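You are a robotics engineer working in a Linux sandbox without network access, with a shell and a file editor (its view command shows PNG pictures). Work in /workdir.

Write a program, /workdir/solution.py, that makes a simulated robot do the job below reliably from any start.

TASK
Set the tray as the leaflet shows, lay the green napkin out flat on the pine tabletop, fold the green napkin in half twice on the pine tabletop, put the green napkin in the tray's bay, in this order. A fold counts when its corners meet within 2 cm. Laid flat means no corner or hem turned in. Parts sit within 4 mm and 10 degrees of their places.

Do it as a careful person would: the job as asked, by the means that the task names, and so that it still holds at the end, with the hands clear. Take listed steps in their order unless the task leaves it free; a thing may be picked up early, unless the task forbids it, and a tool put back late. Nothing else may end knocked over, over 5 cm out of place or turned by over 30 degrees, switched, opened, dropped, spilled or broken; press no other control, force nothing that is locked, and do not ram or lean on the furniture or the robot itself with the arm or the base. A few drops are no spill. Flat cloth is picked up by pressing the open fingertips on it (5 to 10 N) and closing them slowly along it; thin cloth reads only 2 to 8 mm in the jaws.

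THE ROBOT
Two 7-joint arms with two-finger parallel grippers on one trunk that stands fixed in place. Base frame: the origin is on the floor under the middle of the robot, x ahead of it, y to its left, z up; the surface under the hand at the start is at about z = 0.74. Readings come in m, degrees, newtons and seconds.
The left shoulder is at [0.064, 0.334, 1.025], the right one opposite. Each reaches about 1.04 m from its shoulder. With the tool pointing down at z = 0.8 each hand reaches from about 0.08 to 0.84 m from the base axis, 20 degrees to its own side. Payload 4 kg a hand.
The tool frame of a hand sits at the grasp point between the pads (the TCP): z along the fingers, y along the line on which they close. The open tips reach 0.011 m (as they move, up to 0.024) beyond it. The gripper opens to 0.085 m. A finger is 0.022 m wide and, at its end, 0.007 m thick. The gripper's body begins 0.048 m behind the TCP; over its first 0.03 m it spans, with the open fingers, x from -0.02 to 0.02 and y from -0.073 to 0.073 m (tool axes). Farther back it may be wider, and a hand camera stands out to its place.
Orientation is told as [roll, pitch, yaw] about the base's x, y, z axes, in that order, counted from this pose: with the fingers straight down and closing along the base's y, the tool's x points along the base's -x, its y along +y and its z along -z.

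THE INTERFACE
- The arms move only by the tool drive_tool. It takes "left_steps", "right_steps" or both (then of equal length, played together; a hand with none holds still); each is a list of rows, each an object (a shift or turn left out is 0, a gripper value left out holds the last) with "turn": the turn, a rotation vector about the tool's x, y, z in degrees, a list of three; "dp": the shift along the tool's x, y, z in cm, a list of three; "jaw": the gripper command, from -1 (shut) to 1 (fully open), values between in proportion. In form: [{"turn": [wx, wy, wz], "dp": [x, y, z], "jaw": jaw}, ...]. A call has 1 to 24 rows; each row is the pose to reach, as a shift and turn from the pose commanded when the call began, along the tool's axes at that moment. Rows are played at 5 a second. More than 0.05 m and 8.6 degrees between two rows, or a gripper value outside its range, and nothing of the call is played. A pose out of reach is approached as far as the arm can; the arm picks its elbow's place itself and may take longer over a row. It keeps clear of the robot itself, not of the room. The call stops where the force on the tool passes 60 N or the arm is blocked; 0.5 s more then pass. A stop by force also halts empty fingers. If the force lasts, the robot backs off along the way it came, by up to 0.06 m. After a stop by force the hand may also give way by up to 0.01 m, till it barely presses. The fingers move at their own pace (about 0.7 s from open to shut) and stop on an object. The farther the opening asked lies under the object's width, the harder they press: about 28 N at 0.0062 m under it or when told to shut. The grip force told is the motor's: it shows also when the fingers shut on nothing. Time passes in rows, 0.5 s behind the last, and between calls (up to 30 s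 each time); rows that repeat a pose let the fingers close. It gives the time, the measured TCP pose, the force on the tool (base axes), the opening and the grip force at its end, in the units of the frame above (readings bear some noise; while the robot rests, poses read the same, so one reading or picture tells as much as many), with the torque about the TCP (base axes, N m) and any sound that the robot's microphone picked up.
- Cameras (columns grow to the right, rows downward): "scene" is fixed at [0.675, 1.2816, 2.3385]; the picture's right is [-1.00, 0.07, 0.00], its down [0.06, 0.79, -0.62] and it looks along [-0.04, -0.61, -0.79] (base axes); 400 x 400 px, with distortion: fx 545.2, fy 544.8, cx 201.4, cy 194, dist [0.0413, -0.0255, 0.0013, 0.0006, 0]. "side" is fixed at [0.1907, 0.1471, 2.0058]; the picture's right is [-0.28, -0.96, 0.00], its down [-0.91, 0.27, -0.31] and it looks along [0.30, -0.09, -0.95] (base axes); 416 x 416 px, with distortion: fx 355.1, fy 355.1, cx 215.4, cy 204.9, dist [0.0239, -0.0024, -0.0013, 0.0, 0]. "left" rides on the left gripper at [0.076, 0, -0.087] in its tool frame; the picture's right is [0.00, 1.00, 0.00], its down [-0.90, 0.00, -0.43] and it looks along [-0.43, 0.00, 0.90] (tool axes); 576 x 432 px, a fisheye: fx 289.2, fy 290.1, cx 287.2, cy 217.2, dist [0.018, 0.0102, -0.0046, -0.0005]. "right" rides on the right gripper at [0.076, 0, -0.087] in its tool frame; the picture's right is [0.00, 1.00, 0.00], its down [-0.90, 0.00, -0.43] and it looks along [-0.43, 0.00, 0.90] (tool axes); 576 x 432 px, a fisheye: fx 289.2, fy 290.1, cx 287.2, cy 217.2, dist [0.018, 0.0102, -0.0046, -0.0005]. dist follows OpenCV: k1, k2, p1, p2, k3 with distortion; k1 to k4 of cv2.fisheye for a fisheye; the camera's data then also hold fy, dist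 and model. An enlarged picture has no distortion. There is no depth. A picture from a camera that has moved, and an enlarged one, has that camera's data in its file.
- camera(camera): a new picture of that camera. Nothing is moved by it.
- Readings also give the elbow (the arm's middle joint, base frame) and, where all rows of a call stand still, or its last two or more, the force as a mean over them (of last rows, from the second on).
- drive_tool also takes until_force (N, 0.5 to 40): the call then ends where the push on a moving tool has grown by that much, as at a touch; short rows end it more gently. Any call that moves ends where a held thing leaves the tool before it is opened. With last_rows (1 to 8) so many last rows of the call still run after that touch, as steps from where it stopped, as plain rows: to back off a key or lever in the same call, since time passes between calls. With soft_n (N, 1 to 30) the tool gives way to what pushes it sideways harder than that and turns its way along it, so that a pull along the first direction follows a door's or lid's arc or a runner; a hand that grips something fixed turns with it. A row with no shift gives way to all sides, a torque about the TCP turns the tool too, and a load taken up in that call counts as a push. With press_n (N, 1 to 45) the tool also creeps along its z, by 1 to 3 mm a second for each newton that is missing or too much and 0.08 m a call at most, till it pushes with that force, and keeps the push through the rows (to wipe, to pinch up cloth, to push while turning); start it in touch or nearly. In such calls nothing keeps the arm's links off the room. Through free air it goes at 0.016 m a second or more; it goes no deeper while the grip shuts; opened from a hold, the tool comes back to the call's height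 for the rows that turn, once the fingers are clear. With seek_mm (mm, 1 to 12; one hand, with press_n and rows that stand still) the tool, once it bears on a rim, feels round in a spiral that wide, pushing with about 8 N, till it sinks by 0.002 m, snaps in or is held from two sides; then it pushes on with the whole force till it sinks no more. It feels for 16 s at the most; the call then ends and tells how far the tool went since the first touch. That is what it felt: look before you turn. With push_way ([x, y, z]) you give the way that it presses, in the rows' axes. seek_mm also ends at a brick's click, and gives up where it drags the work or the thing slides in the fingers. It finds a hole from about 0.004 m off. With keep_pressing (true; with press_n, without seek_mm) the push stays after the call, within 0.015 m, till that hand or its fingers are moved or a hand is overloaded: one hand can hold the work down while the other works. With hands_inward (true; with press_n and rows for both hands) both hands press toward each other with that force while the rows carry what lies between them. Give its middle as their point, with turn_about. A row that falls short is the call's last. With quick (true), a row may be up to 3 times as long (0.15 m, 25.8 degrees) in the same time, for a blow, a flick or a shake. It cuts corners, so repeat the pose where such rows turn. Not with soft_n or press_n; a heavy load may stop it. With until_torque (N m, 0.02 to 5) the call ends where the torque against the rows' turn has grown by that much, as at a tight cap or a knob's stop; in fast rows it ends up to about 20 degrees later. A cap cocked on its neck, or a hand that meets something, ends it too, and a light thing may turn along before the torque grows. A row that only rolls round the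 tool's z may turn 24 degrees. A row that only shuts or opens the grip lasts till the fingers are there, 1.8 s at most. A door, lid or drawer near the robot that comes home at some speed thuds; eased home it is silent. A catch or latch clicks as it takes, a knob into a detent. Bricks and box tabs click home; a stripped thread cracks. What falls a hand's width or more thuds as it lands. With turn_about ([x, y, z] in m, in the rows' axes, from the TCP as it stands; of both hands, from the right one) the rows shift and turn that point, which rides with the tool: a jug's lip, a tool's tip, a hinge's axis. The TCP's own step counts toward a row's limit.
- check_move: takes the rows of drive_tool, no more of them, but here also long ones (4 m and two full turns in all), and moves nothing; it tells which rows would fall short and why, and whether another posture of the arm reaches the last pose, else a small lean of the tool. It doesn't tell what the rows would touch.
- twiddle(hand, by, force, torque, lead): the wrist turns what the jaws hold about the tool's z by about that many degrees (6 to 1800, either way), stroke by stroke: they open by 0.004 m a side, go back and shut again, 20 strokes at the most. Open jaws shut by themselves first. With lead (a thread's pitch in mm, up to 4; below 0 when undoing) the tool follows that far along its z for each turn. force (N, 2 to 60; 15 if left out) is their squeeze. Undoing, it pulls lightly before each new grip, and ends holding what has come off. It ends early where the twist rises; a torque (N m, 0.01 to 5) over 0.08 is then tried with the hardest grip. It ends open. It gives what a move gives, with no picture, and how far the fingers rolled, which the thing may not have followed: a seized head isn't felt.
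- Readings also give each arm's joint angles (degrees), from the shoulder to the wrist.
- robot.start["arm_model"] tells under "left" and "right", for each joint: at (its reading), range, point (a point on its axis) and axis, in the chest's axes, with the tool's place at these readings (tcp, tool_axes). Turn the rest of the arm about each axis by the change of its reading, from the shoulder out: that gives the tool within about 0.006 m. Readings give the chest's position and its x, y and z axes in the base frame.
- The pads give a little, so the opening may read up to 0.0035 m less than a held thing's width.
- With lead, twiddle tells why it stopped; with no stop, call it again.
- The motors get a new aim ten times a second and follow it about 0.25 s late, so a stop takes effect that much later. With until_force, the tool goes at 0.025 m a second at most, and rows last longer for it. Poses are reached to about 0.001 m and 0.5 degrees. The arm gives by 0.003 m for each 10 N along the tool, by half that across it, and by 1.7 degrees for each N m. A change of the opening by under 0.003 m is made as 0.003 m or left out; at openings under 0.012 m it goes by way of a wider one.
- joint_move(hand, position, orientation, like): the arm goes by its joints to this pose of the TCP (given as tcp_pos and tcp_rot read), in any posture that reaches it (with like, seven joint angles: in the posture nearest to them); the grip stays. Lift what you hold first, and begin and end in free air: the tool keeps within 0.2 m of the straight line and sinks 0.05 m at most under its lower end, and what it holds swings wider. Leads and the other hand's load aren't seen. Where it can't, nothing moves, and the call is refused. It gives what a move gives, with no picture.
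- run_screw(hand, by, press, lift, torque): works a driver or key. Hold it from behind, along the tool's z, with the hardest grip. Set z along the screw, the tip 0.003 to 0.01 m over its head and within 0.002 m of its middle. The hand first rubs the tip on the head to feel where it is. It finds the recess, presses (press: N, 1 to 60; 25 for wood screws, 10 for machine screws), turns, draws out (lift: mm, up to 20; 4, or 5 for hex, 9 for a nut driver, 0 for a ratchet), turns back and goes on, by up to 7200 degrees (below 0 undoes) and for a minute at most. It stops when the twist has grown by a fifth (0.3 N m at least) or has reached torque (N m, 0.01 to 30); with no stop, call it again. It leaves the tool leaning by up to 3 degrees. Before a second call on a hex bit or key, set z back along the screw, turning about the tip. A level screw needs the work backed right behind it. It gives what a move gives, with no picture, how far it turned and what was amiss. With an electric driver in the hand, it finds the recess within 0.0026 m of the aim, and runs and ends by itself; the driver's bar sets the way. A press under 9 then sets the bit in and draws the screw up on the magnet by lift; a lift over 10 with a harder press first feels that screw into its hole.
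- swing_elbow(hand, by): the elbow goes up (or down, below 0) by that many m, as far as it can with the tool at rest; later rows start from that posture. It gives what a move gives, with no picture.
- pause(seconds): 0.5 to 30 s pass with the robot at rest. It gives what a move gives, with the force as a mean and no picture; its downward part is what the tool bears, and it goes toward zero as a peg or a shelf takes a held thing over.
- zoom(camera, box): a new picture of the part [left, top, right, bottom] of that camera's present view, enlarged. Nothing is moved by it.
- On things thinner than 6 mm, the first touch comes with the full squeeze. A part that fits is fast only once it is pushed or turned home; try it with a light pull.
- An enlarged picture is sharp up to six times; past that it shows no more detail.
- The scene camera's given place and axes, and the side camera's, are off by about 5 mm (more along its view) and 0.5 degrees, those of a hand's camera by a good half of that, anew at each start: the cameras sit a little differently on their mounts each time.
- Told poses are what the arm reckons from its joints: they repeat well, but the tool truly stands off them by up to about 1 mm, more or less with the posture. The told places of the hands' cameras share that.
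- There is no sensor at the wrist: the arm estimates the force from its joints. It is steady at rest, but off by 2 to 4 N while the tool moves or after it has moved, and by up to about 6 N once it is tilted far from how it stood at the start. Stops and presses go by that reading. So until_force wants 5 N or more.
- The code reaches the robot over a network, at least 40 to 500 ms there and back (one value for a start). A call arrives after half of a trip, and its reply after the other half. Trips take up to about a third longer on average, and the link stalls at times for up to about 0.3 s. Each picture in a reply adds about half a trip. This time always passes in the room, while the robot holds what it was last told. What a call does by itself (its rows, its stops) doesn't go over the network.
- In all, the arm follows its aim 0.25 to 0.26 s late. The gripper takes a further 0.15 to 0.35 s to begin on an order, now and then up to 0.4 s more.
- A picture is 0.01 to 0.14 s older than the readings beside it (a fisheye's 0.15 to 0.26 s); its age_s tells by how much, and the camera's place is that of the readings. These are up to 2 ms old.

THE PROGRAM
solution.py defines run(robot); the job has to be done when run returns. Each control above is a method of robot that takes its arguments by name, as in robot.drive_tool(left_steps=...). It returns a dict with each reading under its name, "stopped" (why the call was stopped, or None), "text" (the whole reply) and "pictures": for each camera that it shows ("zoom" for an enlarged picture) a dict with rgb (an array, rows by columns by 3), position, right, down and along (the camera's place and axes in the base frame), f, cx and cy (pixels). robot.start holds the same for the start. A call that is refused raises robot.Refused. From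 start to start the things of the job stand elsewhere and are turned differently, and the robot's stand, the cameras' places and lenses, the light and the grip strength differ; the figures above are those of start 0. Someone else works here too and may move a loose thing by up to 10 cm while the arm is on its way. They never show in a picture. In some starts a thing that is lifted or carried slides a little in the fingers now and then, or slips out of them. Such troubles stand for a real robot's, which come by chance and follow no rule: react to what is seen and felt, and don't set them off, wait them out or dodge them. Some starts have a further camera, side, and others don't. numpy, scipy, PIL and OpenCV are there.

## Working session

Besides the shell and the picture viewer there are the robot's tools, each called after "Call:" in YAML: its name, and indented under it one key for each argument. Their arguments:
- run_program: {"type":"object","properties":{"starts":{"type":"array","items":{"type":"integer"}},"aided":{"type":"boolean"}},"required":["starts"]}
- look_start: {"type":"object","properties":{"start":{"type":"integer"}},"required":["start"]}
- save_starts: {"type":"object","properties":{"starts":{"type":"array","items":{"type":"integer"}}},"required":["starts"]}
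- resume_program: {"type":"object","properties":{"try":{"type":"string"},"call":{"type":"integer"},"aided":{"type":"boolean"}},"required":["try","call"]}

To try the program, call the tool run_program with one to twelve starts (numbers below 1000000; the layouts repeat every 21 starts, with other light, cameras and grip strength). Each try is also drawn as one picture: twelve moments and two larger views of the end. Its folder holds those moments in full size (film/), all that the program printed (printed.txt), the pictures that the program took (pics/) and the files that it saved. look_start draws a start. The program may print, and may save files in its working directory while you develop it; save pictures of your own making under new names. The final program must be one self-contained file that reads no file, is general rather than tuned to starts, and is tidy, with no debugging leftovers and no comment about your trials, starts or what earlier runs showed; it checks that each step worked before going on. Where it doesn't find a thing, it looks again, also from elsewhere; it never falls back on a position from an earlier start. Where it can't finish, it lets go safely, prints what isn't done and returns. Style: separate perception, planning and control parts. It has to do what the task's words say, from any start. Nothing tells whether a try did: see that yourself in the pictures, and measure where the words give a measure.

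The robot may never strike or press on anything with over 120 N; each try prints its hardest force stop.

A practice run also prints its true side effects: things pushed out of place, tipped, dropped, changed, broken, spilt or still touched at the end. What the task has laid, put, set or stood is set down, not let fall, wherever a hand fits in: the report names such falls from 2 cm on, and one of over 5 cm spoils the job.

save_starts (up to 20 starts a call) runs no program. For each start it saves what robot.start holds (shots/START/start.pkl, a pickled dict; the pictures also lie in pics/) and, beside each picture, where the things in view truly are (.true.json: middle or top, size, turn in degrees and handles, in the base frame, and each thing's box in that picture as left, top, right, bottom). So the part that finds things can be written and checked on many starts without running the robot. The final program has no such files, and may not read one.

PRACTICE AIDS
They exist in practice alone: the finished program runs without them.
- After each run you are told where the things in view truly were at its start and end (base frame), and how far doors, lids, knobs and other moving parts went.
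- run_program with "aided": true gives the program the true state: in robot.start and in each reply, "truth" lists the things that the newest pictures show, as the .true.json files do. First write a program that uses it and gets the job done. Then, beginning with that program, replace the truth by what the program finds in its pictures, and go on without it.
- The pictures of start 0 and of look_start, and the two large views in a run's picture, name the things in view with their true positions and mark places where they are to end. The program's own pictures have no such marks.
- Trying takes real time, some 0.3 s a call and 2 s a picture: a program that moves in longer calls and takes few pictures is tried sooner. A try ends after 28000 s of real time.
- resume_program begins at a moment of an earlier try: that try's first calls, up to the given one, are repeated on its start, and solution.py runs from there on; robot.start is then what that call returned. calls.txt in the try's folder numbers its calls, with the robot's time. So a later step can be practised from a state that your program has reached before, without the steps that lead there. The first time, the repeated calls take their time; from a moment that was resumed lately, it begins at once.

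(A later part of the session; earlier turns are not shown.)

```bash
cd /workdir; cat src/p0_head.py src/r3_tray.py src/r9_run.py
```

```text
"""Sets the guest tray as its leaflet shows, folds the napkin twice and lays it in the tray's bay.

Lengths are in metres and angles in degrees, in the robot's base frame.
"""
from collections import Counter
from contextlib import suppress
from dataclasses import dataclass, replace
from itertools import product

import cv2
import numpy as np
from scipy import ndimage, optimize
from scipy.spatial.transform import Rotation as Rot

# ======================================================================================================
# The robot and the things of the job
# ======================================================================================================

HANDS = ('left', 'right')
SHOULDER = {'left': np.array([0.064, 0.334, 1.025]), 'right': np.array([0.064, -0.334, 1.025])}
UPPER_ARM, FOREARM, HAND_LENGTH, ELBOW_ROOM = 0.4208, 0.3143, 0.3095, 0.075
FULL_GAP = 0.085
CARRY_RISE, HEADROOM = 0.07, 0.024
CAMERA_SEAT = np.array([0.076, 0.0, -0.087])
CAMERA_AXES = np.array([[0, 1, 0], [-0.9026, 0, -0.4304], [-0.4304, 0, 0.9026]]).T
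UP = np.array([0.0, 0.0, 1.0])

TABLE_Z, WALL_GAP = 0.740, 0.04
TRAY_TOP, SEAT_Z = TABLE_Z + 0.026, TABLE_Z + 0.016
TRAY_HALF = np.array([0.180, 0.115])
BAY_CENTRE, BAY_HALF, BAY_Z = np.array([-0.0625, 0.0]), np.array([0.1113, 0.108]), TABLE_Z + 0.008
WELLS = [(0.138, 0.074, 0.0245), (0.138, -0.074, 0.0245), (0.0795, 0.027, 0.0215), (0.0795, -0.027, 0.0215),
         (0.0795, 0.081, 0.0175), (0.0795, -0.081, 0.0175)]
SLOT, SLOT_HALF = (0.142, 0.0), (0.0015, 0.030)
CARD_BLOCK_HALF, CARD_BLOCK_TOP, CARD_FOOT = (0.0175, 0.045), TABLE_Z + 0.016, TABLE_Z + 0.006
LEAFLET_HALF, LEAFLET_HEIGHT = np.array([0.097, 0.210]), 0.265
CHECK_SIDE, NAPKIN_Z = 0.016, TABLE_Z + 0.001
OPEN, HALVED, QUARTERED = np.array([0.350, 0.350]), np.array([0.350, 0.175]), np.array([0.175, 0.175])
PINE_TINT, WALNUT_TINT, PAPER_TINT = np.array([0.18, 0.31]), np.array([0.12, -0.05]), np.array([-0.12, -0.20])
CREAM_TINT, GREENNESS = np.array([-0.10, -0.10]), np.float32([-1.0, 0.5])


@dataclass(frozen=True)
class Kind:
    """A kind of part. grip is the height at which the pads take it; profile gives the radii and heights of what
    shows the tint; grooves are the bearings of a pumpkin's grooves as it stands in the leaflet."""
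    name: str
    radius: float
    height: float
    grip: float
    tint: tuple
    profile: tuple = ()
    grooves: tuple = ()


PUMPKIN_PROFILE = ((0.009, 0.0), (0.015, 0.005), (0.0185, 0.011), (0.0193, 0.018), (0.0186, 0.024), (0.016, 0.030), (0.010, 0.034))
CAP_PROFILE = ((0.0135, 0.047), (0.0135, 0.052), (0.011, 0.056), (0.006, 0.058))
CUP = Kind('copper cup', 0.023, 0.040, 0.029, (0.30, 0.15), ((0.0231, 0.0), (0.0232, 0.041)))
CANDLE = Kind('votive candle', 0.018, 0.063, 0.056, (-0.07, -0.06), ((0.018, 0.0), (0.018, 0.063)))
CARD = Kind('thanks card', 0.029, 0.060, 0.050, (-0.08, -0.10))
WHITE_PUMPKIN = Kind('mini white pumpkin', 0.0195, 0.033, 0.024, (-0.08, -0.09), PUMPKIN_PROFILE,
                     (25, 54, 90, 120, 166, 201, 239, 266, 305, 340))
ORANGE_PUMPKIN = Kind('mini orange pumpkin', 0.0195, 0.034, 0.024, (0.35, 0.35), PUMPKIN_PROFILE,
                      (18, 58, 90, 124, 155, 202, 238, 273, 301, 340))
SALT = Kind('salt shaker', 0.016, 0.058, 0.038, (0.03, 0.35), CAP_PROFILE)
PEPPER = Kind('pepper shaker', 0.016, 0.058, 0.038, (0.03, 0.35), CAP_PROFILE)
JAR_HEIGHT, JAR_TINT = 0.046, (-0.06, -0.16)


@dataclass(frozen=True, eq=False)
class Part:
    """A part with the middle of its foot at a point; unturned axes are as the leaflet shows it."""
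    kind: Kind
    foot: np.ndarray
    axes: np.ndarray
    support: float = 1.0

    @property
    def yaw(self):
        return wrap(bearing(self.axes[:, 1]) - 90)

    @property
    def tilt(self):
        return np.degrees(np.arccos(np.clip(self.axes[2, 2], -1, 1)))

    @property
    def toppled(self):
        return self.tilt > 25

    @property
    def middle(self):
        return self.foot + self.axes[:, 2] * self.kind.height / 2

    def points(self, local):
        return self.foot + local @ self.axes.T


@dataclass(frozen=True)
class Frame:
    """A place and a turn on the table."""
    x: float
    y: float
    yaw: float

    def point(self, local, z):
        local = np.asarray(local, float)
        return (np.array([self.x, self.y, 0]) + local[..., :1] * unit(self.yaw) + local[..., 1:2] * unit(self.yaw + 90)
                + np.asarray(z)[..., None] * UP)

    def local(self, points):
        offset = np.asarray(points)[..., :2] - [self.x, self.y]
        return np.stack([offset @ unit(self.yaw)[:2], offset @ unit(self.yaw + 90)[:2]], -1)


@dataclass(frozen=True)
class Place:
    """Where in the tray a part belongs, with the heights of the floor and of the rim of its seat."""
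    kind: Kind
    spot: tuple
    floor: float = SEAT_Z
    rim: float = TRAY_TOP

    def part(self, tray, yaw=0.0):
        return Part(self.kind, tray.point(self.spot[:2], self.floor), yaw_axes(tray.yaw + yaw))


LEAFLET_STEPS = (Place(CUP, WELLS[0]), Place(CUP, WELLS[1]),
                 *(Place(CANDLE, well, SEAT_Z + 0.004, SEAT_Z + CUP.height) for well in WELLS[:2]), Place(CARD, SLOT),
                 Place(WHITE_PUMPKIN, WELLS[2]), Place(ORANGE_PUMPKIN, WELLS[3]), Place(SALT, WELLS[4]), Place(PEPPER, WELLS[5]))


class Trouble(Exception):
    """A step did not work."""


def unit(angle):
    angle = np.radians(angle)
    return np.stack([np.cos(angle), np.sin(angle), 0 * angle], -1)


def bearing(vector):
    return np.degrees(np.arctan2(vector[..., 1], vector[..., 0]))


def wrap(angle, period=360):
    return (angle + period / 2) % period - period / 2


def norm(vector):
    return np.linalg.norm(vector, axis=-1)


def direction(vector):
    return vector / norm(vector)[..., None]


def yaw_axes(yaw, tilt=0.0):
    """Axes turned about the upright, and tipped toward where they then face."""
    return Rot.from_euler('ZY', [yaw, tilt], degrees=True).as_matrix()


def argmax(array):
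    return np.unravel_index(np.argmax(array), array.shape)


def grid(xs, ys, cell):
    return np.stack(np.meshgrid(np.arange(*xs, cell), np.arange(*ys, cell), indexing='ij'), -1)


def ring(radius, z, count=48):
    return unit(np.linspace(0, 360, count, endpoint=False)) * radius + z * UP


def box(half, levels):
    return np.array([(x * half[0], y * half[1], z) for z in levels for x, y in ((1, 1), (-1, 1), (-1, -1), (1, -1))])


def square(centre, half, height=0.0):
    return centre + box((half, half), [0, height])


def tip_length(gap):
    """How far the fingertips reach beyond the TCP at an opening."""
    return np.interp(gap, [0, 0.02, 0.035, 0.05, 0.07, FULL_GAP], [0.0245, 0.024, 0.0228, 0.0207, 0.016, 0.011])


def hand_pieces(gap):
    """Convex pieces that make up the fingers and the palm at an opening, as points in the hand's own axes."""
    def section(back, side):
        thick = np.interp(back, [0, 0.015, 0.0375, 0.051, 0.085], [0.007, 0.009, 0.016, 0.032, 0.067 - gap / 2])
        wide = np.interp(back, [0.025, 0.035, 0.055], [0.011, 0.014, 0.020])
        inner = np.interp(back, [0.045, 0.07], [gap / 2, 0.005])
        return [(x, side * y, tip_length(gap) - back) for x in (-wide, 0, wide) for y in np.linspace(inner, gap / 2 + thick, 3)]

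    fingers = [np.array(section(back, side) + section(back + 0.0085, side)) for back in np.r_[0:0.08:0.0085] for side in (-1, 1)]
    return fingers + [ring(0.038, -0.075, 12), np.vstack([box((0.02, y), [-0.048, -0.075]) for y in (0.01, 0.03)])]


class TrayJob:
    """Sets the parts into the tray with the right hand, in the leaflet's order."""

    def __init__(self, bench):
        self.bench, self.arms = bench, bench.arms
        self.place = self.grasp = self.held = self.goal_yaw = self.doubted = None

    def run(self):
        for self.place in LEAFLET_STEPS:
            setbacks = 0
            for _ in range(10):
                try:
                    if self.fill():
                        break
                except Trouble:
                    setbacks += 1
                    if setbacks > 2:
                        raise
                    if self.recover():
                        break
            else:
                raise Trouble(f'the {self.place.kind.name} could not be set')
            self.bench.filled.append(self.place)
            self.bench.stray = None

    def fill(self):
        """One attempt to fetch a part and seat it; tells whether it sits."""
        self.held = None
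        part, tray = self.sight(self.place.kind), self.bench.tray
        self.grasp = None if part.toppled else plan_grasp(part, self.place.part(tray), self.bench.solids(but=part))
        if self.grasp is None:
            return self.stand_up(part) if part.toppled else self.fetch(part)
        self.goal_yaw = part.yaw + self.grasp.turn - tray.yaw
        seen = self.confirm(part)
        if seen is None:
            self.arms.shift(['right'], 0.04 * UP)
            return False
        if not (self.pick(self.renew(part, seen)) and self.carry() and self.seat()):
            return self.set_aside()
        self.withdraw(self.grasp.loose_gap)
        return self.verify()

    def confirm(self, part):
        """The part as it shows from just over it, or None if it seems to have been moved. That view may be poor, so a part
        that was doubted and has been sighted again in the same place is taken to be there."""
        seen = fit_standing(self.approach(part), part, 0.005)
        if seen.support > 0.55 and norm(seen.foot - part.foot) < 0.005 and abs(wrap(seen.yaw - part.yaw)) < 5:
            return seen
        doubted, self.doubted = self.doubted, part
        return part if doubted and norm(doubted.foot - part.foot) < 0.003 else None

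    def stand_up(self, part):
        """Stands a toppled part up in the bay, taking it from the side on which a close look shows its top. One that rests
        on its top is taken as if it lay level, and so needs two goes."""
        for lie in ways_to_lie(part):
            level = laid(lie, lie.yaw, min(lie.tilt, 95))
            self.grasp = plan_righting(level, self.bench.tray, self.bench.solids(but=part))
            if self.grasp is None:
                continue
            if top_signs(self.approach(level), lie) > 1 or lie.tilt > 115:
                self.pick(self.renew(part, laid(level, self.grasp.heading, level.tilt)))
                return self.set_aside()
            self.arms.shift(['right'], 0.04 * UP)
        return self.fetch(part)

    def fetch(self, part):
        """Takes a part into the bay as it stands or lies, since the hand has more room there."""
        self.grasp = None if part.kind is CARD else plan_fetch(part, self.bench.solids(but=part))
        if self.grasp is None:
            raise Trouble(f'the hand has no room to take the {part.kind.name}')
        self.approach(part)
        self.pick(part)
        return self.set_aside(part.toppled)

    def set_aside(self, lying=False):
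        """Takes what is held to the bay, where it can be taken afresh; then goes on as recover does."""
        if self.held and self.holds():
            goal, _ = plan_stand(self.held, self.arms.pose('right'), self.grasp.loose_gap, self.bench.tray, self.bench.solids(), lying)
            if goal is not None:
                self.transport(shifted(goal, HEADROOM * UP))
        return self.recover()

    def recover(self):
        """Sets down what is still between the fingers and looks for a part that has left them; tells whether it is in its seat."""
        arms, bench = self.arms, self.bench
        spot = np.r_[arms.pose('right')[:2], TABLE_Z]
        if self.held and arms.grips('right') and arms.gap('right') > 0.0003:
            arms.shift(['right'], min(0, TABLE_Z - self.carried().foot[2]) * UP, step=0.005, until_force=6)
        self.withdraw(min(arms.gap('right') + 0.006, FULL_GAP) if arms.gap('right') > 0.0003 else 0.0)
        if not self.held:
            return False
        bench.stray = self.place.kind
        if self.verify():
            return True
        bench.inspect(spot, 0.135, 0.37)
        return False

    def sight(self, kind):
        """A loose part of a kind, as a close look from above shows it: one that has strayed onto the tray or toppled, else the nearest."""
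        bench = self.bench
        for heading in (0, 0, -45, 45):
            bench.search()
            if not any(part.kind is kind for part in bench.loose):
                raise Trouble(f'no {kind.name} was found')
            guess = min((part for part in bench.loose if part.kind is kind), key=lambda part: (part.foot[2] < BAY_Z, part.foot[0]))
            found = [part for part in bench.inspect(np.r_[guess.middle[:2], guess.foot[2]], 0.075, 0.20, heading) if part.kind is kind]
            part = next((part for part in found if not apart(part, [guess])), None)
            if part and kind.grooves and not part.toppled:
                picture = self.arms.zoom('right', square(part.foot, 0.04, 0.04))
                fitted = fit_standing(picture, part, 0.003)
                return self.renew(part, replace(fitted, axes=yaw_axes(pumpkin_turn(picture, fitted))))
            if part:
                return part
            bench.loose = [part for part in bench.loose if part is not guess]
            bench.inspect(guess.foot, 0.135, 0.37)
        raise Trouble(f'the {kind.name} did not show in a close look')

    def renew(self, old, new):
        self.bench.loose[self.bench.loose.index(old)] = new
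        return new

    def approach(self, part):
        """Brings the open hand over a part; returns a picture of it from there."""
        over = shifted(self.grasp.pose(part), (part.kind.height - part.kind.grip + 0.035) * UP)
        self.bench.travel('right', shifted(over, 0.04 * UP), FULL_GAP)
        self.bench.mind_elbow('right')
        self.arms.move({'right': over}, hold=1)
        return self.arms.zoom('right', square(part.middle - 0.03 * UP, 0.04, 0.07))

    def pick(self, part):
        """Takes hold of a part; tells whether the fingers shut on it."""
        arms, q = self.arms, self.grasp.pose(part)
        arms.wait(['right'], 2, self.grasp.open_gap)
        arms.move({'right': [shifted(q, 0.8 * (arms.pose('right') - q)[2] * UP), q]}, step=0.005, hold=1, until_force=10)
        if not arms.stopped():
            arms.shut(['right'])
        if not self.holds():
            return False
        self.bench.loose.remove(part)
        self.held = in_hand(part, arms.pose('right'))
        self.held.foot[1] = 0
        return True

    def holds(self):
        arms, gap = self.arms, self.arms.gap('right')
        return arms.grips('right') and gap > 0.0003 and abs(gap - self.grasp.width) < 0.004 and not arms.lost()

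    def carried(self):
        return in_room(self.held, self.arms.pose('right'))

    def over_seat(self, height, nudge=(0, 0)):
        """The pose that has the held part's foot at a height over its seat."""
        goal = self.place.part(self.bench.tray, self.goal_yaw)
        return pose_for(self.held, replace(goal, foot=np.r_[goal.foot[:2] + nudge, height]), self.grasp.heading + self.grasp.turn)

    def transport(self, goal):
        """Takes the held part to a pose by a low way, for as long as it is held."""
        arms, bench = self.arms, self.bench
        way = low_route(arms.pose('right'), goal, hand_points(self.grasp.width), self.held, bench.solids(), (bench.near_edge, bench.right_edge))
        arms.move({'right': way[0]}, step=0.01)
        for stage in np.array_split(way[1:], min(bench.stages('right', goal), len(way) - 1)):
            if self.holds():
                arms.move({'right': stage}, step=0.02, hold=1)
            if self.holds():
                bench.mind_elbow('right')

    def carry(self):
        """Brings the held part over its seat and takes aim; tells whether it is still held."""
        for _ in range(2):
            self.transport(self.over_seat(self.place.rim + HEADROOM))
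            if not self.holds() or self.aim(0.002):
                return self.holds()
            self.arms.shift(['right'], 0.08 * UP)
            self.bench.locate_tray()
        raise Trouble('the tray does not show under the hand')

    def aim(self, leeway):
        """Measures the tray and the held part in one picture, so that the camera's errors cancel; tells whether the tray showed."""
        part = self.carried()
        picture = self.arms.zoom('right', square(part.foot, 0.06, part.kind.height))
        seen = fit_held(picture, part)
        if seen.support > 0.55 and norm((seen.foot - part.foot)[:2]) < leeway:
            self.held = in_hand(seen, self.arms.pose('right'))
        return self.bench.check_tray(picture)

    def seat(self):
        """Lowers the held part into its seat; tells whether it stands there, still held.

        A part that bears too early is on the rim or has slid down in the fingers. Setting it on the rim on purpose
        tells its true height, and a picture taken there tells how far it is from its seat.
        """
        place = self.place
        if self.touch(0, (0, 0)):
            return self.holds()
        self.touch(place.rim - place.floor + 0.004, (-0.005, 0))
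        self.held = in_hand(replace(self.carried(), foot=np.r_[self.carried().foot[:2], place.rim]), self.arms.pose('right'))
        self.aim(0.004)
        nudges = np.array([(0, 0), (7, 0), (-7, 0), (0, 10), (0, -10), (14, 0), (-14, 0)]) * 1e-4
        return any(self.touch(0.004, nudge) for nudge in nudges) and self.holds()

    def touch(self, rise, nudge):
        """Raises the held part, moves it over its seat and lowers it until it bears; tells whether it got past the rim."""
        arms = self.arms
        height = self.carried().foot[2] + rise
        arms.move({'right': [shifted(arms.pose('right'), rise * UP), self.over_seat(height, nudge)]}, step=0.012, hold=1)
        if self.holds():
            arms.move({'right': self.over_seat(self.place.floor - 0.008, nudge)}, step=0.005, until_force=6)
        return not self.holds() or self.carried().foot[2] < self.place.rim - 0.003

    def withdraw(self, gap):
        """Opens the fingers and raises them over the parts."""
        self.arms.wait(['right'], 3, gap)
        q = self.arms.pose('right')
        self.arms.move({'right': [shifted(q, 0.02 * UP), shifted(q, max(0.03, TABLE_Z + 0.14 - q[2]) * UP)]}, gap, step=0.025)

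    def verify(self):
        """Looks at the seat from above; a part that is there but does not sit right counts as loose again."""
        place = self.place
        points = square(place.part(self.bench.tray).foot, 0.05, place.kind.height)
        self.bench.view('right', points, 0.18)
        picture = self.arms.zoom('right', points)
        self.bench.check_tray(picture)
        part, sits = fit_seated(picture, place, self.bench.tray)
        self.bench.loose = [other for other in self.bench.loose if apart(other, [part])]
        if not sits:
            self.bench.stray = place.kind
            self.bench.loose += [part] * bool(part.support > 0.5)
        return sits


def let_go(arms):
    """Lowers what a hand still holds until it bears, opens the fingers and raises the hands."""
    for hand in HANDS:
        try:
            if arms.grips(hand):
                arms.shift([hand], min(0, TABLE_Z + 0.02 - arms.pose(hand)[2]) * UP, step=0.005, until_force=6)
                arms.wait([hand], 4, arms.gap(hand) + 0.015)
            arms.shift([hand], max(0, TABLE_Z + 0.16 - arms.pose(hand)[2]) * UP, step=0.02)
        except Trouble as trouble:
            print(f'The {hand} hand could not be taken clear: {trouble}.')


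def run(robot):
    arms = Arms(robot)
    bench = Bench(arms)
    napkin = NapkinJob(bench)
    steps = [('finding the things', bench.get_bearings), ('setting the tray', TrayJob(bench).run),
             ('laying the napkin flat', napkin.lay_flat), ('the first fold', napkin.first_fold),
             ('the second fold', napkin.second_fold), ('putting the napkin in the bay', napkin.put_in_bay)]
    for index, (_, step) in enumerate(steps):
        try:
            step()
        except Trouble as trouble:
            let_go(arms)
            print(f'Stopped because {trouble}. Not done: {", ".join(name for name, _ in steps[index:])}.')
            return
```

```bash
cd /workdir; cat src/q2_grasps.py; cat src/q1_poses.py
```

```text
def hand_points(gap):
    """Points on the outside of the hand, its camera and the wrist, in the hand's own axes."""
    wrist = [ring(radius, -back, 12) for back, radius in ((0.10, 0.05), (0.14, 0.055), (0.19, 0.065), (0.25, 0.05), (0.31, 0.06))]
    return np.vstack(hand_pieces(gap) + wrist + [CAMERA_SEAT + box((0.023, 0.022), [-0.03, 0.015])])


@dataclass(frozen=True)
class Solid:
    """An upright box with rounded corners. Without sides it is a cylinder, with a taper a wedge."""
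    frame: Frame
    half: tuple
    radius: float
    top: float
    taper: float = 0.0

    def beside(self, points):
        """How far points lie to the side of it."""
        outside = abs(self.frame.local(points)) - self.half
        outside[..., 0] = (outside[..., 0] + self.taper * (points[..., 2] - TABLE_Z)) / np.hypot(1, self.taper)
        return norm(np.maximum(outside, 0)) + np.minimum(outside.max(-1), 0) - self.radius

    def distance(self, points):
        flat, above = self.beside(points), points[..., 2] - self.top
        return np.hypot(np.maximum(flat, 0), np.maximum(above, 0)) + np.minimum(np.maximum(flat, above), 0)


def tray_solids(tray):
    """The tray's floor, the block that holds the seats, and the three walls of the bay."""
    def slab(low, high, top=TRAY_TOP):
        return Solid(Frame(*tray.point(np.add(low, high) / 2, 0)[:2], tray.yaw), np.subtract(high, low) / 2, 0, top)

    (x, y), (near, right), (far, left) = TRAY_HALF, BAY_CENTRE - BAY_HALF, BAY_CENTRE + BAY_HALF
    return [slab((-x, -y), (x, y), BAY_Z), slab((far, -y), (x, y)), slab((-x, -y), (near, y)), slab((-x, -y), (x, right)), slab((-x, left), (x, y))]


def hull_of(kind):
    """Points round the foot and the top of a part."""
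    if kind is CARD:
        return np.array([(0, y, z) for y in np.linspace(-1, 1, 7) * CARD.radius for z in (0, CARD.height)])
    return np.vstack([ring(kind.radius, z, 12) for z in (0, kind.height)] + [np.zeros(3)])


def solid_of(part):
    top = part.points(shape_of(part.kind))[:, 2].max()
    if part.kind is CARD:
        return Solid(Frame(*part.foot[:2], part.yaw), (0.001, CARD.radius), 0, top)
    return Solid(Frame(*part.middle[:2], part.yaw), (part.toppled * part.kind.height / 3, 0), part.kind.radius, top)


def leaflet_solid(corner):
    middle = Frame(*corner.point(LEAFLET_HALF, 0)[:2], corner.yaw)
    return Solid(middle, LEAFLET_HALF, 0, TABLE_Z + LEAFLET_HEIGHT, LEAFLET_HALF[0] / LEAFLET_HEIGHT)


def wall_beyond(right_edge):
    return Solid(Frame(0, right_edge - WALL_GAP - 1, 0), (2, 1), 0, 2)


def clearance(hand, q, outline, solids):
    """How far a hand and its elbow keep from the solids. The arm swings its elbow to the right as the hand turns left."""
    elbow = elbow_of(hand, q)
    elbow[1] -= ELBOW_ROOM + 0.0008 * max(0, q[3] - bearing(elbow - SHOULDER[hand]))
    points = np.vstack([q[:3] + outline @ tool_axes(q).T, elbow])
    return min(points[:, 2].min() - TABLE_Z + 0.008, *(solid.distance(points).min() for solid in solids))


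def route(hand, start, goal, outline, solids):
    """Way points for a hand that keep it clear of the solids, by as small a detour as will do."""
    def cost(way):
        poses = np.vstack([np.linspace(a, b, 7)[1:] for a, b in zip([start] + way, way)])
        crowding = sum(max(0, 0.02 - clearance(hand, q, outline, solids)) for q in poses) / len(way)
        strain = max(arm_strain(hand, q) for q in poses)
        return 20 * crowding + norm(np.diff([start] + way, axis=0)[:, :3]).sum() + 10 * max(0, strain - 1)

    detours = [np.array([-back, 0, rise]) for back in (0, 0.05, 0.10, 0.16) for rise in (0, 0.05, 0.10)][1:]
    if cost([goal]) < norm((goal - start)[:3]) + 0.02:
        return [goal]
    return min([[goal]] + [[shifted((start + goal) / 2, detour), goal] for detour in detours]
               + [[shifted(start, detour), shifted(goal, detour), goal] for detour in detours], key=cost)


def low_route(start, goal, outline, held, solids, edges):
    """Way points that carry a held part round or just over the solids and away from the table's near and right edges,
    so that it has not far to fall. Under it there is always room to slide down a little in the fingers."""
    length = norm((goal - start)[:2])
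    share = np.linspace(0, 1, 4 + int(length / 0.012))[:, None]
    straight, aside = start + share * (goal - start), np.r_[unit(bearing(goal - start) + 90), 0, 0, 0]
    turned = np.array([tool_axes(q).T for q in straight])
    sag = (HEADROOM - 0.008) * UP
    offsets = np.concatenate([outline @ turned, held.points(hull_of(held.kind)) @ turned - sag], axis=1)
    low, tall = ([solid for solid in solids if (solid.top > TABLE_Z + 0.15) == high] for high in (False, True))
    ways = []
    for bow, twist in product(np.linspace(-0.12, 0.12, 9), np.linspace(-0.05, 0.05, 5)):
        way = straight + aside * min(1, length / 0.2) * (bow * np.sin(np.pi * share) + twist * np.sin(2 * np.pi * share))
        points = way[:, None, :3] + offsets
        floor = np.max([np.where(solid.beside(points) < 0.011, solid.top, TABLE_Z) for solid in low], axis=0)
        heights = (floor - offsets[..., 2]).max(1) + 0.008
        heights = np.minimum(np.maximum.accumulate(heights), np.maximum.accumulate(heights[::-1])[::-1])
        steps = np.r_[0, norm(np.diff(way[:, :2], axis=0))]
        way[:, 2] = (ndimage.maximum_filter1d(heights, 3) - abs(steps.cumsum()[:, None] - steps.cumsum())).max(1)
        feet = way[:, :3] + held.foot @ turned
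        exposed = np.clip(1 - (feet[:, :2] - edges).min(1) / 0.1, 0, None)
        ways.append((steps @ (((feet[:, 2] - TABLE_Z) / 0.05) ** 2 + 0.3 + 4 * exposed), way))
    best, least = None, np.inf
    for cost, way in sorted(ways, key=lambda pair: pair[0]):
        if cost < least:
            cost += sum(40 * max(0, 0.012 - clearance('right', q, outline, tall)) + 10 * max(0, arm_strain('right', q) - 1) for q in way[::2])
            if cost < least:
                best, least = way, cost
    return np.vstack([best, goal])


@dataclass(frozen=True)
class Grasp:
    """How the hand takes a part: the width between its pads, its heading at the pick, its pitch, its turn on the way,
    and the play between the part and the open pads."""
    width: float
    heading: float
    pitch: float
    turn: float = 0.0
    play: float = 0.011

    @property
    def open_gap(self):
        return max(self.width + self.play, 0.02)

    @property
    def loose_gap(self):
        return max(self.width + 0.006, 0.013)

    def pose(self, part):
        return tips_at(part.points(part.kind.grip * UP), self.heading, self.pitch * unit(self.heading), self.width,
                       inset=0.007 if part.toppled else 0.011)


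def stance_cost(q, outline, solids):
    """How awkward a pose is for taking or setting down a part; infinite where the arm or the neighbours forbid it."""
    strain = max(arm_strain('right', shifted(q, rise * UP)) for rise in (0, CARRY_RISE))
    if strain >= 1:
        return np.inf
    room = clearance('right', q, outline, solids)
    return np.inf if room < 0.002 else strain ** 2 + 4 * max(0, 1 - room / 0.012) ** 2


def plan_grasp(part, goal, solids):
    """The least awkward grasp that serves both to pick a part up and to set it down at its goal, or None.
    A card may be taken by its edges or by its faces."""
    ways = [(2 * part.kind.radius, np.r_[-150:181:10])]
    if part.kind is CARD:
        ways = [(2 * CARD.radius, part.yaw + np.r_[-180, 0, 180]), (0.002, part.yaw + np.r_[-90, 90])]
    turn = wrap(goal.yaw - part.yaw)
    turns = [turn, turn - 360 * np.sign(turn)] if part.kind is CARD or part.kind.grooves else [None]
    best, least = None, np.inf
    for pitch, (width, headings) in product((0, -10, -20, 10, -28, 20, -35, -42, 30, 38, -50, -57), ways):
        cost = (pitch / 25) ** 2 * (2 if pitch > 0 else 1)
        if cost >= least:
            continue
        grasps = [Grasp(width, heading, pitch) for heading in headings]
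        pick_outline, place_outline = hand_points(grasps[0].open_gap), hand_points(grasps[0].loose_gap)
        picks = np.array([stance_cost(grasp.pose(part), pick_outline, solids) for grasp in grasps])
        for turn in turns:
            ends = headings + (turn or 0)
            places = np.array([stance_cost(Grasp(width, heading, pitch).pose(goal), place_outline, solids) for heading in ends])
            total = cost + picks[:, None] + places + (abs(ends - headings[:, None]) + abs(ends - goal.yaw)) / 200
            if turn is not None:
                total = np.where(np.eye(len(headings)), total, np.inf)
            i, j = argmax(-total)
            if total[i, j] < least:
                best, least = replace(grasps[i], turn=ends[j] - headings[i]), total[i, j]
    return best


def plan_fetch(part, solids):
    """The least awkward grasp with which a round part can be taken as it stands or lies, or None."""
    headings = part.yaw + np.r_[-180, 0, 180] if part.toppled else np.r_[-150:181:10]
    grasps = [Grasp(2 * part.kind.radius, heading, pitch) for heading, pitch in product(headings, (0, -12, 12, -24, 24, -36))]
    outline = hand_points(grasps[0].open_gap)
    costs = [abs(grasp.pitch) / 30 + abs(grasp.heading) / 200 + stance_cost(grasp.pose(part), outline, solids) for grasp in grasps]
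    return grasps[np.argmin(costs)] if min(costs) < np.inf else None


def plan_stand(held, start, gap, tray, solids, lying=False):
    """The least awkward pose in which a hand that comes from a start has its part in the bay, and its cost. The part
    is upright there, or else lies crosswise, so that the hand can come at it from either end."""
    kind, outline, yaw = held.kind, hand_points(gap), in_room(held, start).yaw
    solids = solids + [Solid(Frame(*REST['left'][:2], 0), (0, 0), 0.1, 2)]
    best, least = None, np.inf
    for turn, x, y in product(sorted(np.r_[-180:181:20], key=abs), (0, -0.05, 0.05), (0, -0.05, 0.05)):
        part = Part(kind, tray.point(BAY_CENTRE + [x, y], BAY_Z + lying * (kind.radius - kind.height / 2)), np.eye(3))
        q = pose_for(held, laid(part, yaw + turn, 90 * lying), start[3] + turn)
        cost = abs(turn) / 150 + max(0, q[3]) / 250 + 3 * norm((q - start)[:2]) + 4 * np.hypot(x, y)
        cost += lying * abs(wrap(yaw + turn - 90, 180)) / 30
        if cost < least:
            cost += stance_cost(q, outline, solids)
        if cost < least:
            cost += sum(10 * max(0, arm_strain('right', shifted(way, 0.04 * UP)) - 0.9) for way in np.linspace(start, q, 7))
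            if cost < least:
                best, least = q, cost
    return best, least


def plan_righting(part, tray, solids):
    """The least awkward grasp across a toppled part with which the hand can stand it up in the bay, or None. The camera's
    side is toward the part's top, so that it ends uppermost."""
    best, least = None, np.inf
    for pitch, winding, slew, play in product((22, 30, 14, 36, 8), (0, -360, 360), (0, -12, 12), (0.02, 0.011)):
        grasp = Grasp(2 * part.kind.radius, part.yaw + winding + slew, pitch, play=play)
        aligned = laid(part, part.yaw + slew, part.tilt)
        cost = abs(slew) / 6 + 0.01 / play + stance_cost(grasp.pose(part), hand_points(grasp.open_gap), solids)
        if cost < least:
            cost += plan_stand(in_hand(aligned, grasp.pose(part)), grasp.pose(part), grasp.loose_gap, tray, solids)[1]
            if cost < least:
                best, least = grasp, cost
    return best


def in_hand(part, q):
    """A part's place in the axes of a hand that holds it."""
    axes = tool_axes(q)
    return replace(part, foot=(part.foot - q[:3]) @ axes, axes=axes.T @ part.axes)


def in_room(held, q):
    axes = tool_axes(q)
    return replace(held, foot=q[:3] + axes @ held.foot, axes=axes @ held.axes)


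def pose_for(held, goal, near_heading):
    """The pose that brings a held part to a goal."""
    axes = goal.axes @ held.axes.T
    return pose_of(goal.foot - axes @ held.foot, axes, near_heading)


# ======================================================================================================
# Planning
# ======================================================================================================
# A pose is [x, y, z, heading, lean x, lean y]: the TCP, the direction of the camera's side of the hand, and
# how far the wrist leans from upright toward +x and +y.

def pose(point, heading=0.0, lean=(0.0, 0.0)):
    return np.r_[point, heading, lean[:2]].astype(float)


REST = {'left': pose([0.46, 0.38, 1.05]), 'right': pose([0.46, -0.30, 1.05])}


def shifted(q, offset):
    return q + np.r_[offset, 0, 0, 0]


def tool_axes(q):
    lean = Rot.from_rotvec([-q[5], q[4], 0], degrees=True)
    return (lean * Rot.from_euler('z', q[3], degrees=True)).as_matrix() * [1, -1, -1]


def pose_of(point, axes, near_heading):
    back = -axes[:, 2]
    lean = unit(bearing(back)) * np.degrees(np.arctan2(norm(back[:2]), back[2]))
    heading = bearing(Rot.from_rotvec([lean[1], -lean[0], 0], degrees=True).apply(axes[:, 0]))
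    return pose(point, near_heading + wrap(heading - near_heading), lean)


def tips_at(point, heading, lean=(0.0, 0.0), gap=0.0, inset=0.0):
    """The pose that has the point between the fingers, inset behind their tips."""
    q = pose(point, heading, lean)
    return shifted(q, -tool_axes(q)[:, 2] * (tip_length(gap) - inset))


def posture(hand, q):
    """Joint angles for a pose with the elbow straight up, and the wrist's distance from the shoulder."""
    axes = tool_axes(q)
    wrist = q[:3] - HAND_LENGTH * axes[:, 2] - SHOULDER[hand]
    span = norm(wrist)
    d = np.clip(span, 0.15, UPPER_ARM + FOREARM - 1e-4)
    azimuth = bearing(wrist)
    rise = np.arccos((UPPER_ARM ** 2 + d ** 2 - FOREARM ** 2) / (2 * UPPER_ARM * d))
    shoulder = np.degrees(np.arctan2(norm(wrist[:2]), wrist[2]) - rise)
    elbow = np.degrees(np.arccos((d ** 2 - UPPER_ARM ** 2 - FOREARM ** 2) / (2 * UPPER_ARM * FOREARM)))
    forearm = Rot.from_euler('ZY', [azimuth, shoulder + elbow], degrees=True).as_matrix()
    relative = forearm.T @ axes
    swivel, bend = bearing(relative[:, 2]), np.degrees(np.arccos(np.clip(relative[2, 2], -1, 1)))
    if abs(swivel) > 90:
        swivel, bend = wrap(swivel + 180), -bend
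    roll = bearing((Rot.from_euler('ZY', [swivel, bend], degrees=True).as_matrix().T @ relative)[:, 0])
    plain_roll = azimuth - q[3]
    roll = plain_roll + wrap(roll + 180 - plain_roll)
    side = 1 if hand == 'left' else -1
    return np.array([-side * azimuth, shoulder, 0, elbow, side * swivel, bend, side * roll]), span


def arm_strain(hand, q):
    """0 for a comfortable pose; 1 and more for one that the arm should not be sent to."""
    joints, span = posture(hand, q)
    return max(0, (span - 0.66) / 0.058, (0.33 - span) / 0.06, (abs(joints[5]) - 95) / 17, (28 - joints[5]) / 16,
               (abs(joints[6]) - 110) / 45)


def elbow_of(hand, q):
    """Where the elbow is when it stands straight up."""
    joints = posture(hand, q)[0]
    return SHOULDER[hand] + UPPER_ARM * Rot.from_euler('ZY', [joints[0] * (-1 if hand == 'left' else 1), joints[1]], degrees=True).apply(UP)


def smooth_paths(starts, goals, step, hold):
    """Rows that take the hands together through their way points, starting and ending gently."""
    ways = {hand: np.vstack([starts[hand], goal]) for hand, goal in goals.items()}
    legs = [np.diff(way, axis=0) for way in ways.values()]
    lengths = np.max([np.maximum(norm(leg[:, :3]) / step, norm(leg[:, 3:]) / 8) for leg in legs], axis=0)
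    knots = np.r_[0, np.cumsum(lengths + 1e-6)]
    count = int(np.ceil(knots[-1]))
    speed = np.r_[0.5, np.ones(count), 0.5] if count > 2 else np.ones(count)
    stations = np.r_[np.cumsum(speed) / speed.sum(), np.ones(hold)] * knots[-1]
    return {hand: np.array([np.interp(stations, knots, column) for column in way.T]).T for hand, way in ways.items()}


def in_open_view(local):
    """Whether points, given in a hand camera's axes, show in its picture clear of the open fingers."""
    flat = local[..., :2]
    u, v = np.moveaxis(flat / (norm(flat)[..., None] + 1e-9) * np.arctan2(norm(flat), local[..., 2])[..., None], -1, 0)
    return (np.hypot(u, v) < 0.95) & (v > -0.70) & ((v < 0.10) | ((abs(u) < 0.27) & (v < 0.52)))


def view_pose(hand, points, height, heading, clearance=None):
    """A reachable pose whose camera, that high over the points, sees them from as nearly above as it can."""
    points = np.atleast_2d(points)
    middle = points.mean(0)
    home = bearing(SHOULDER[hand] - middle)
    best, least = None, np.inf
    for back in (0, 0.03, 0.06, 0.10, 0.15, 0.20, 0.26):
        eye = middle + back * unit(home) + height * UP
        for pitch in (0, -12, -24):
            for lean in (0, 10, 20, 30, 40, -15):
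                q = pose(eye, heading, pitch * unit(heading) + lean * unit(home))
                axes = tool_axes(q)
                q[:3] -= axes @ CAMERA_SEAT
                local = (points - eye) @ axes @ CAMERA_AXES
                off_centre = norm(local.mean(0)[:2] / local.mean(0)[2] - [0, -0.2])
                cost = 20 * (1 - in_open_view(local).mean()) + 6 * back / height + 2 * off_centre + norm(q[4:]) / 100
                if cost >= least:
                    continue
                strain = arm_strain(hand, q)
                if strain < 1 and cost + strain / 2 < least and (clearance is None or clearance(q) > 0.02):
                    best, least = q, cost + strain / 2
    return best
```

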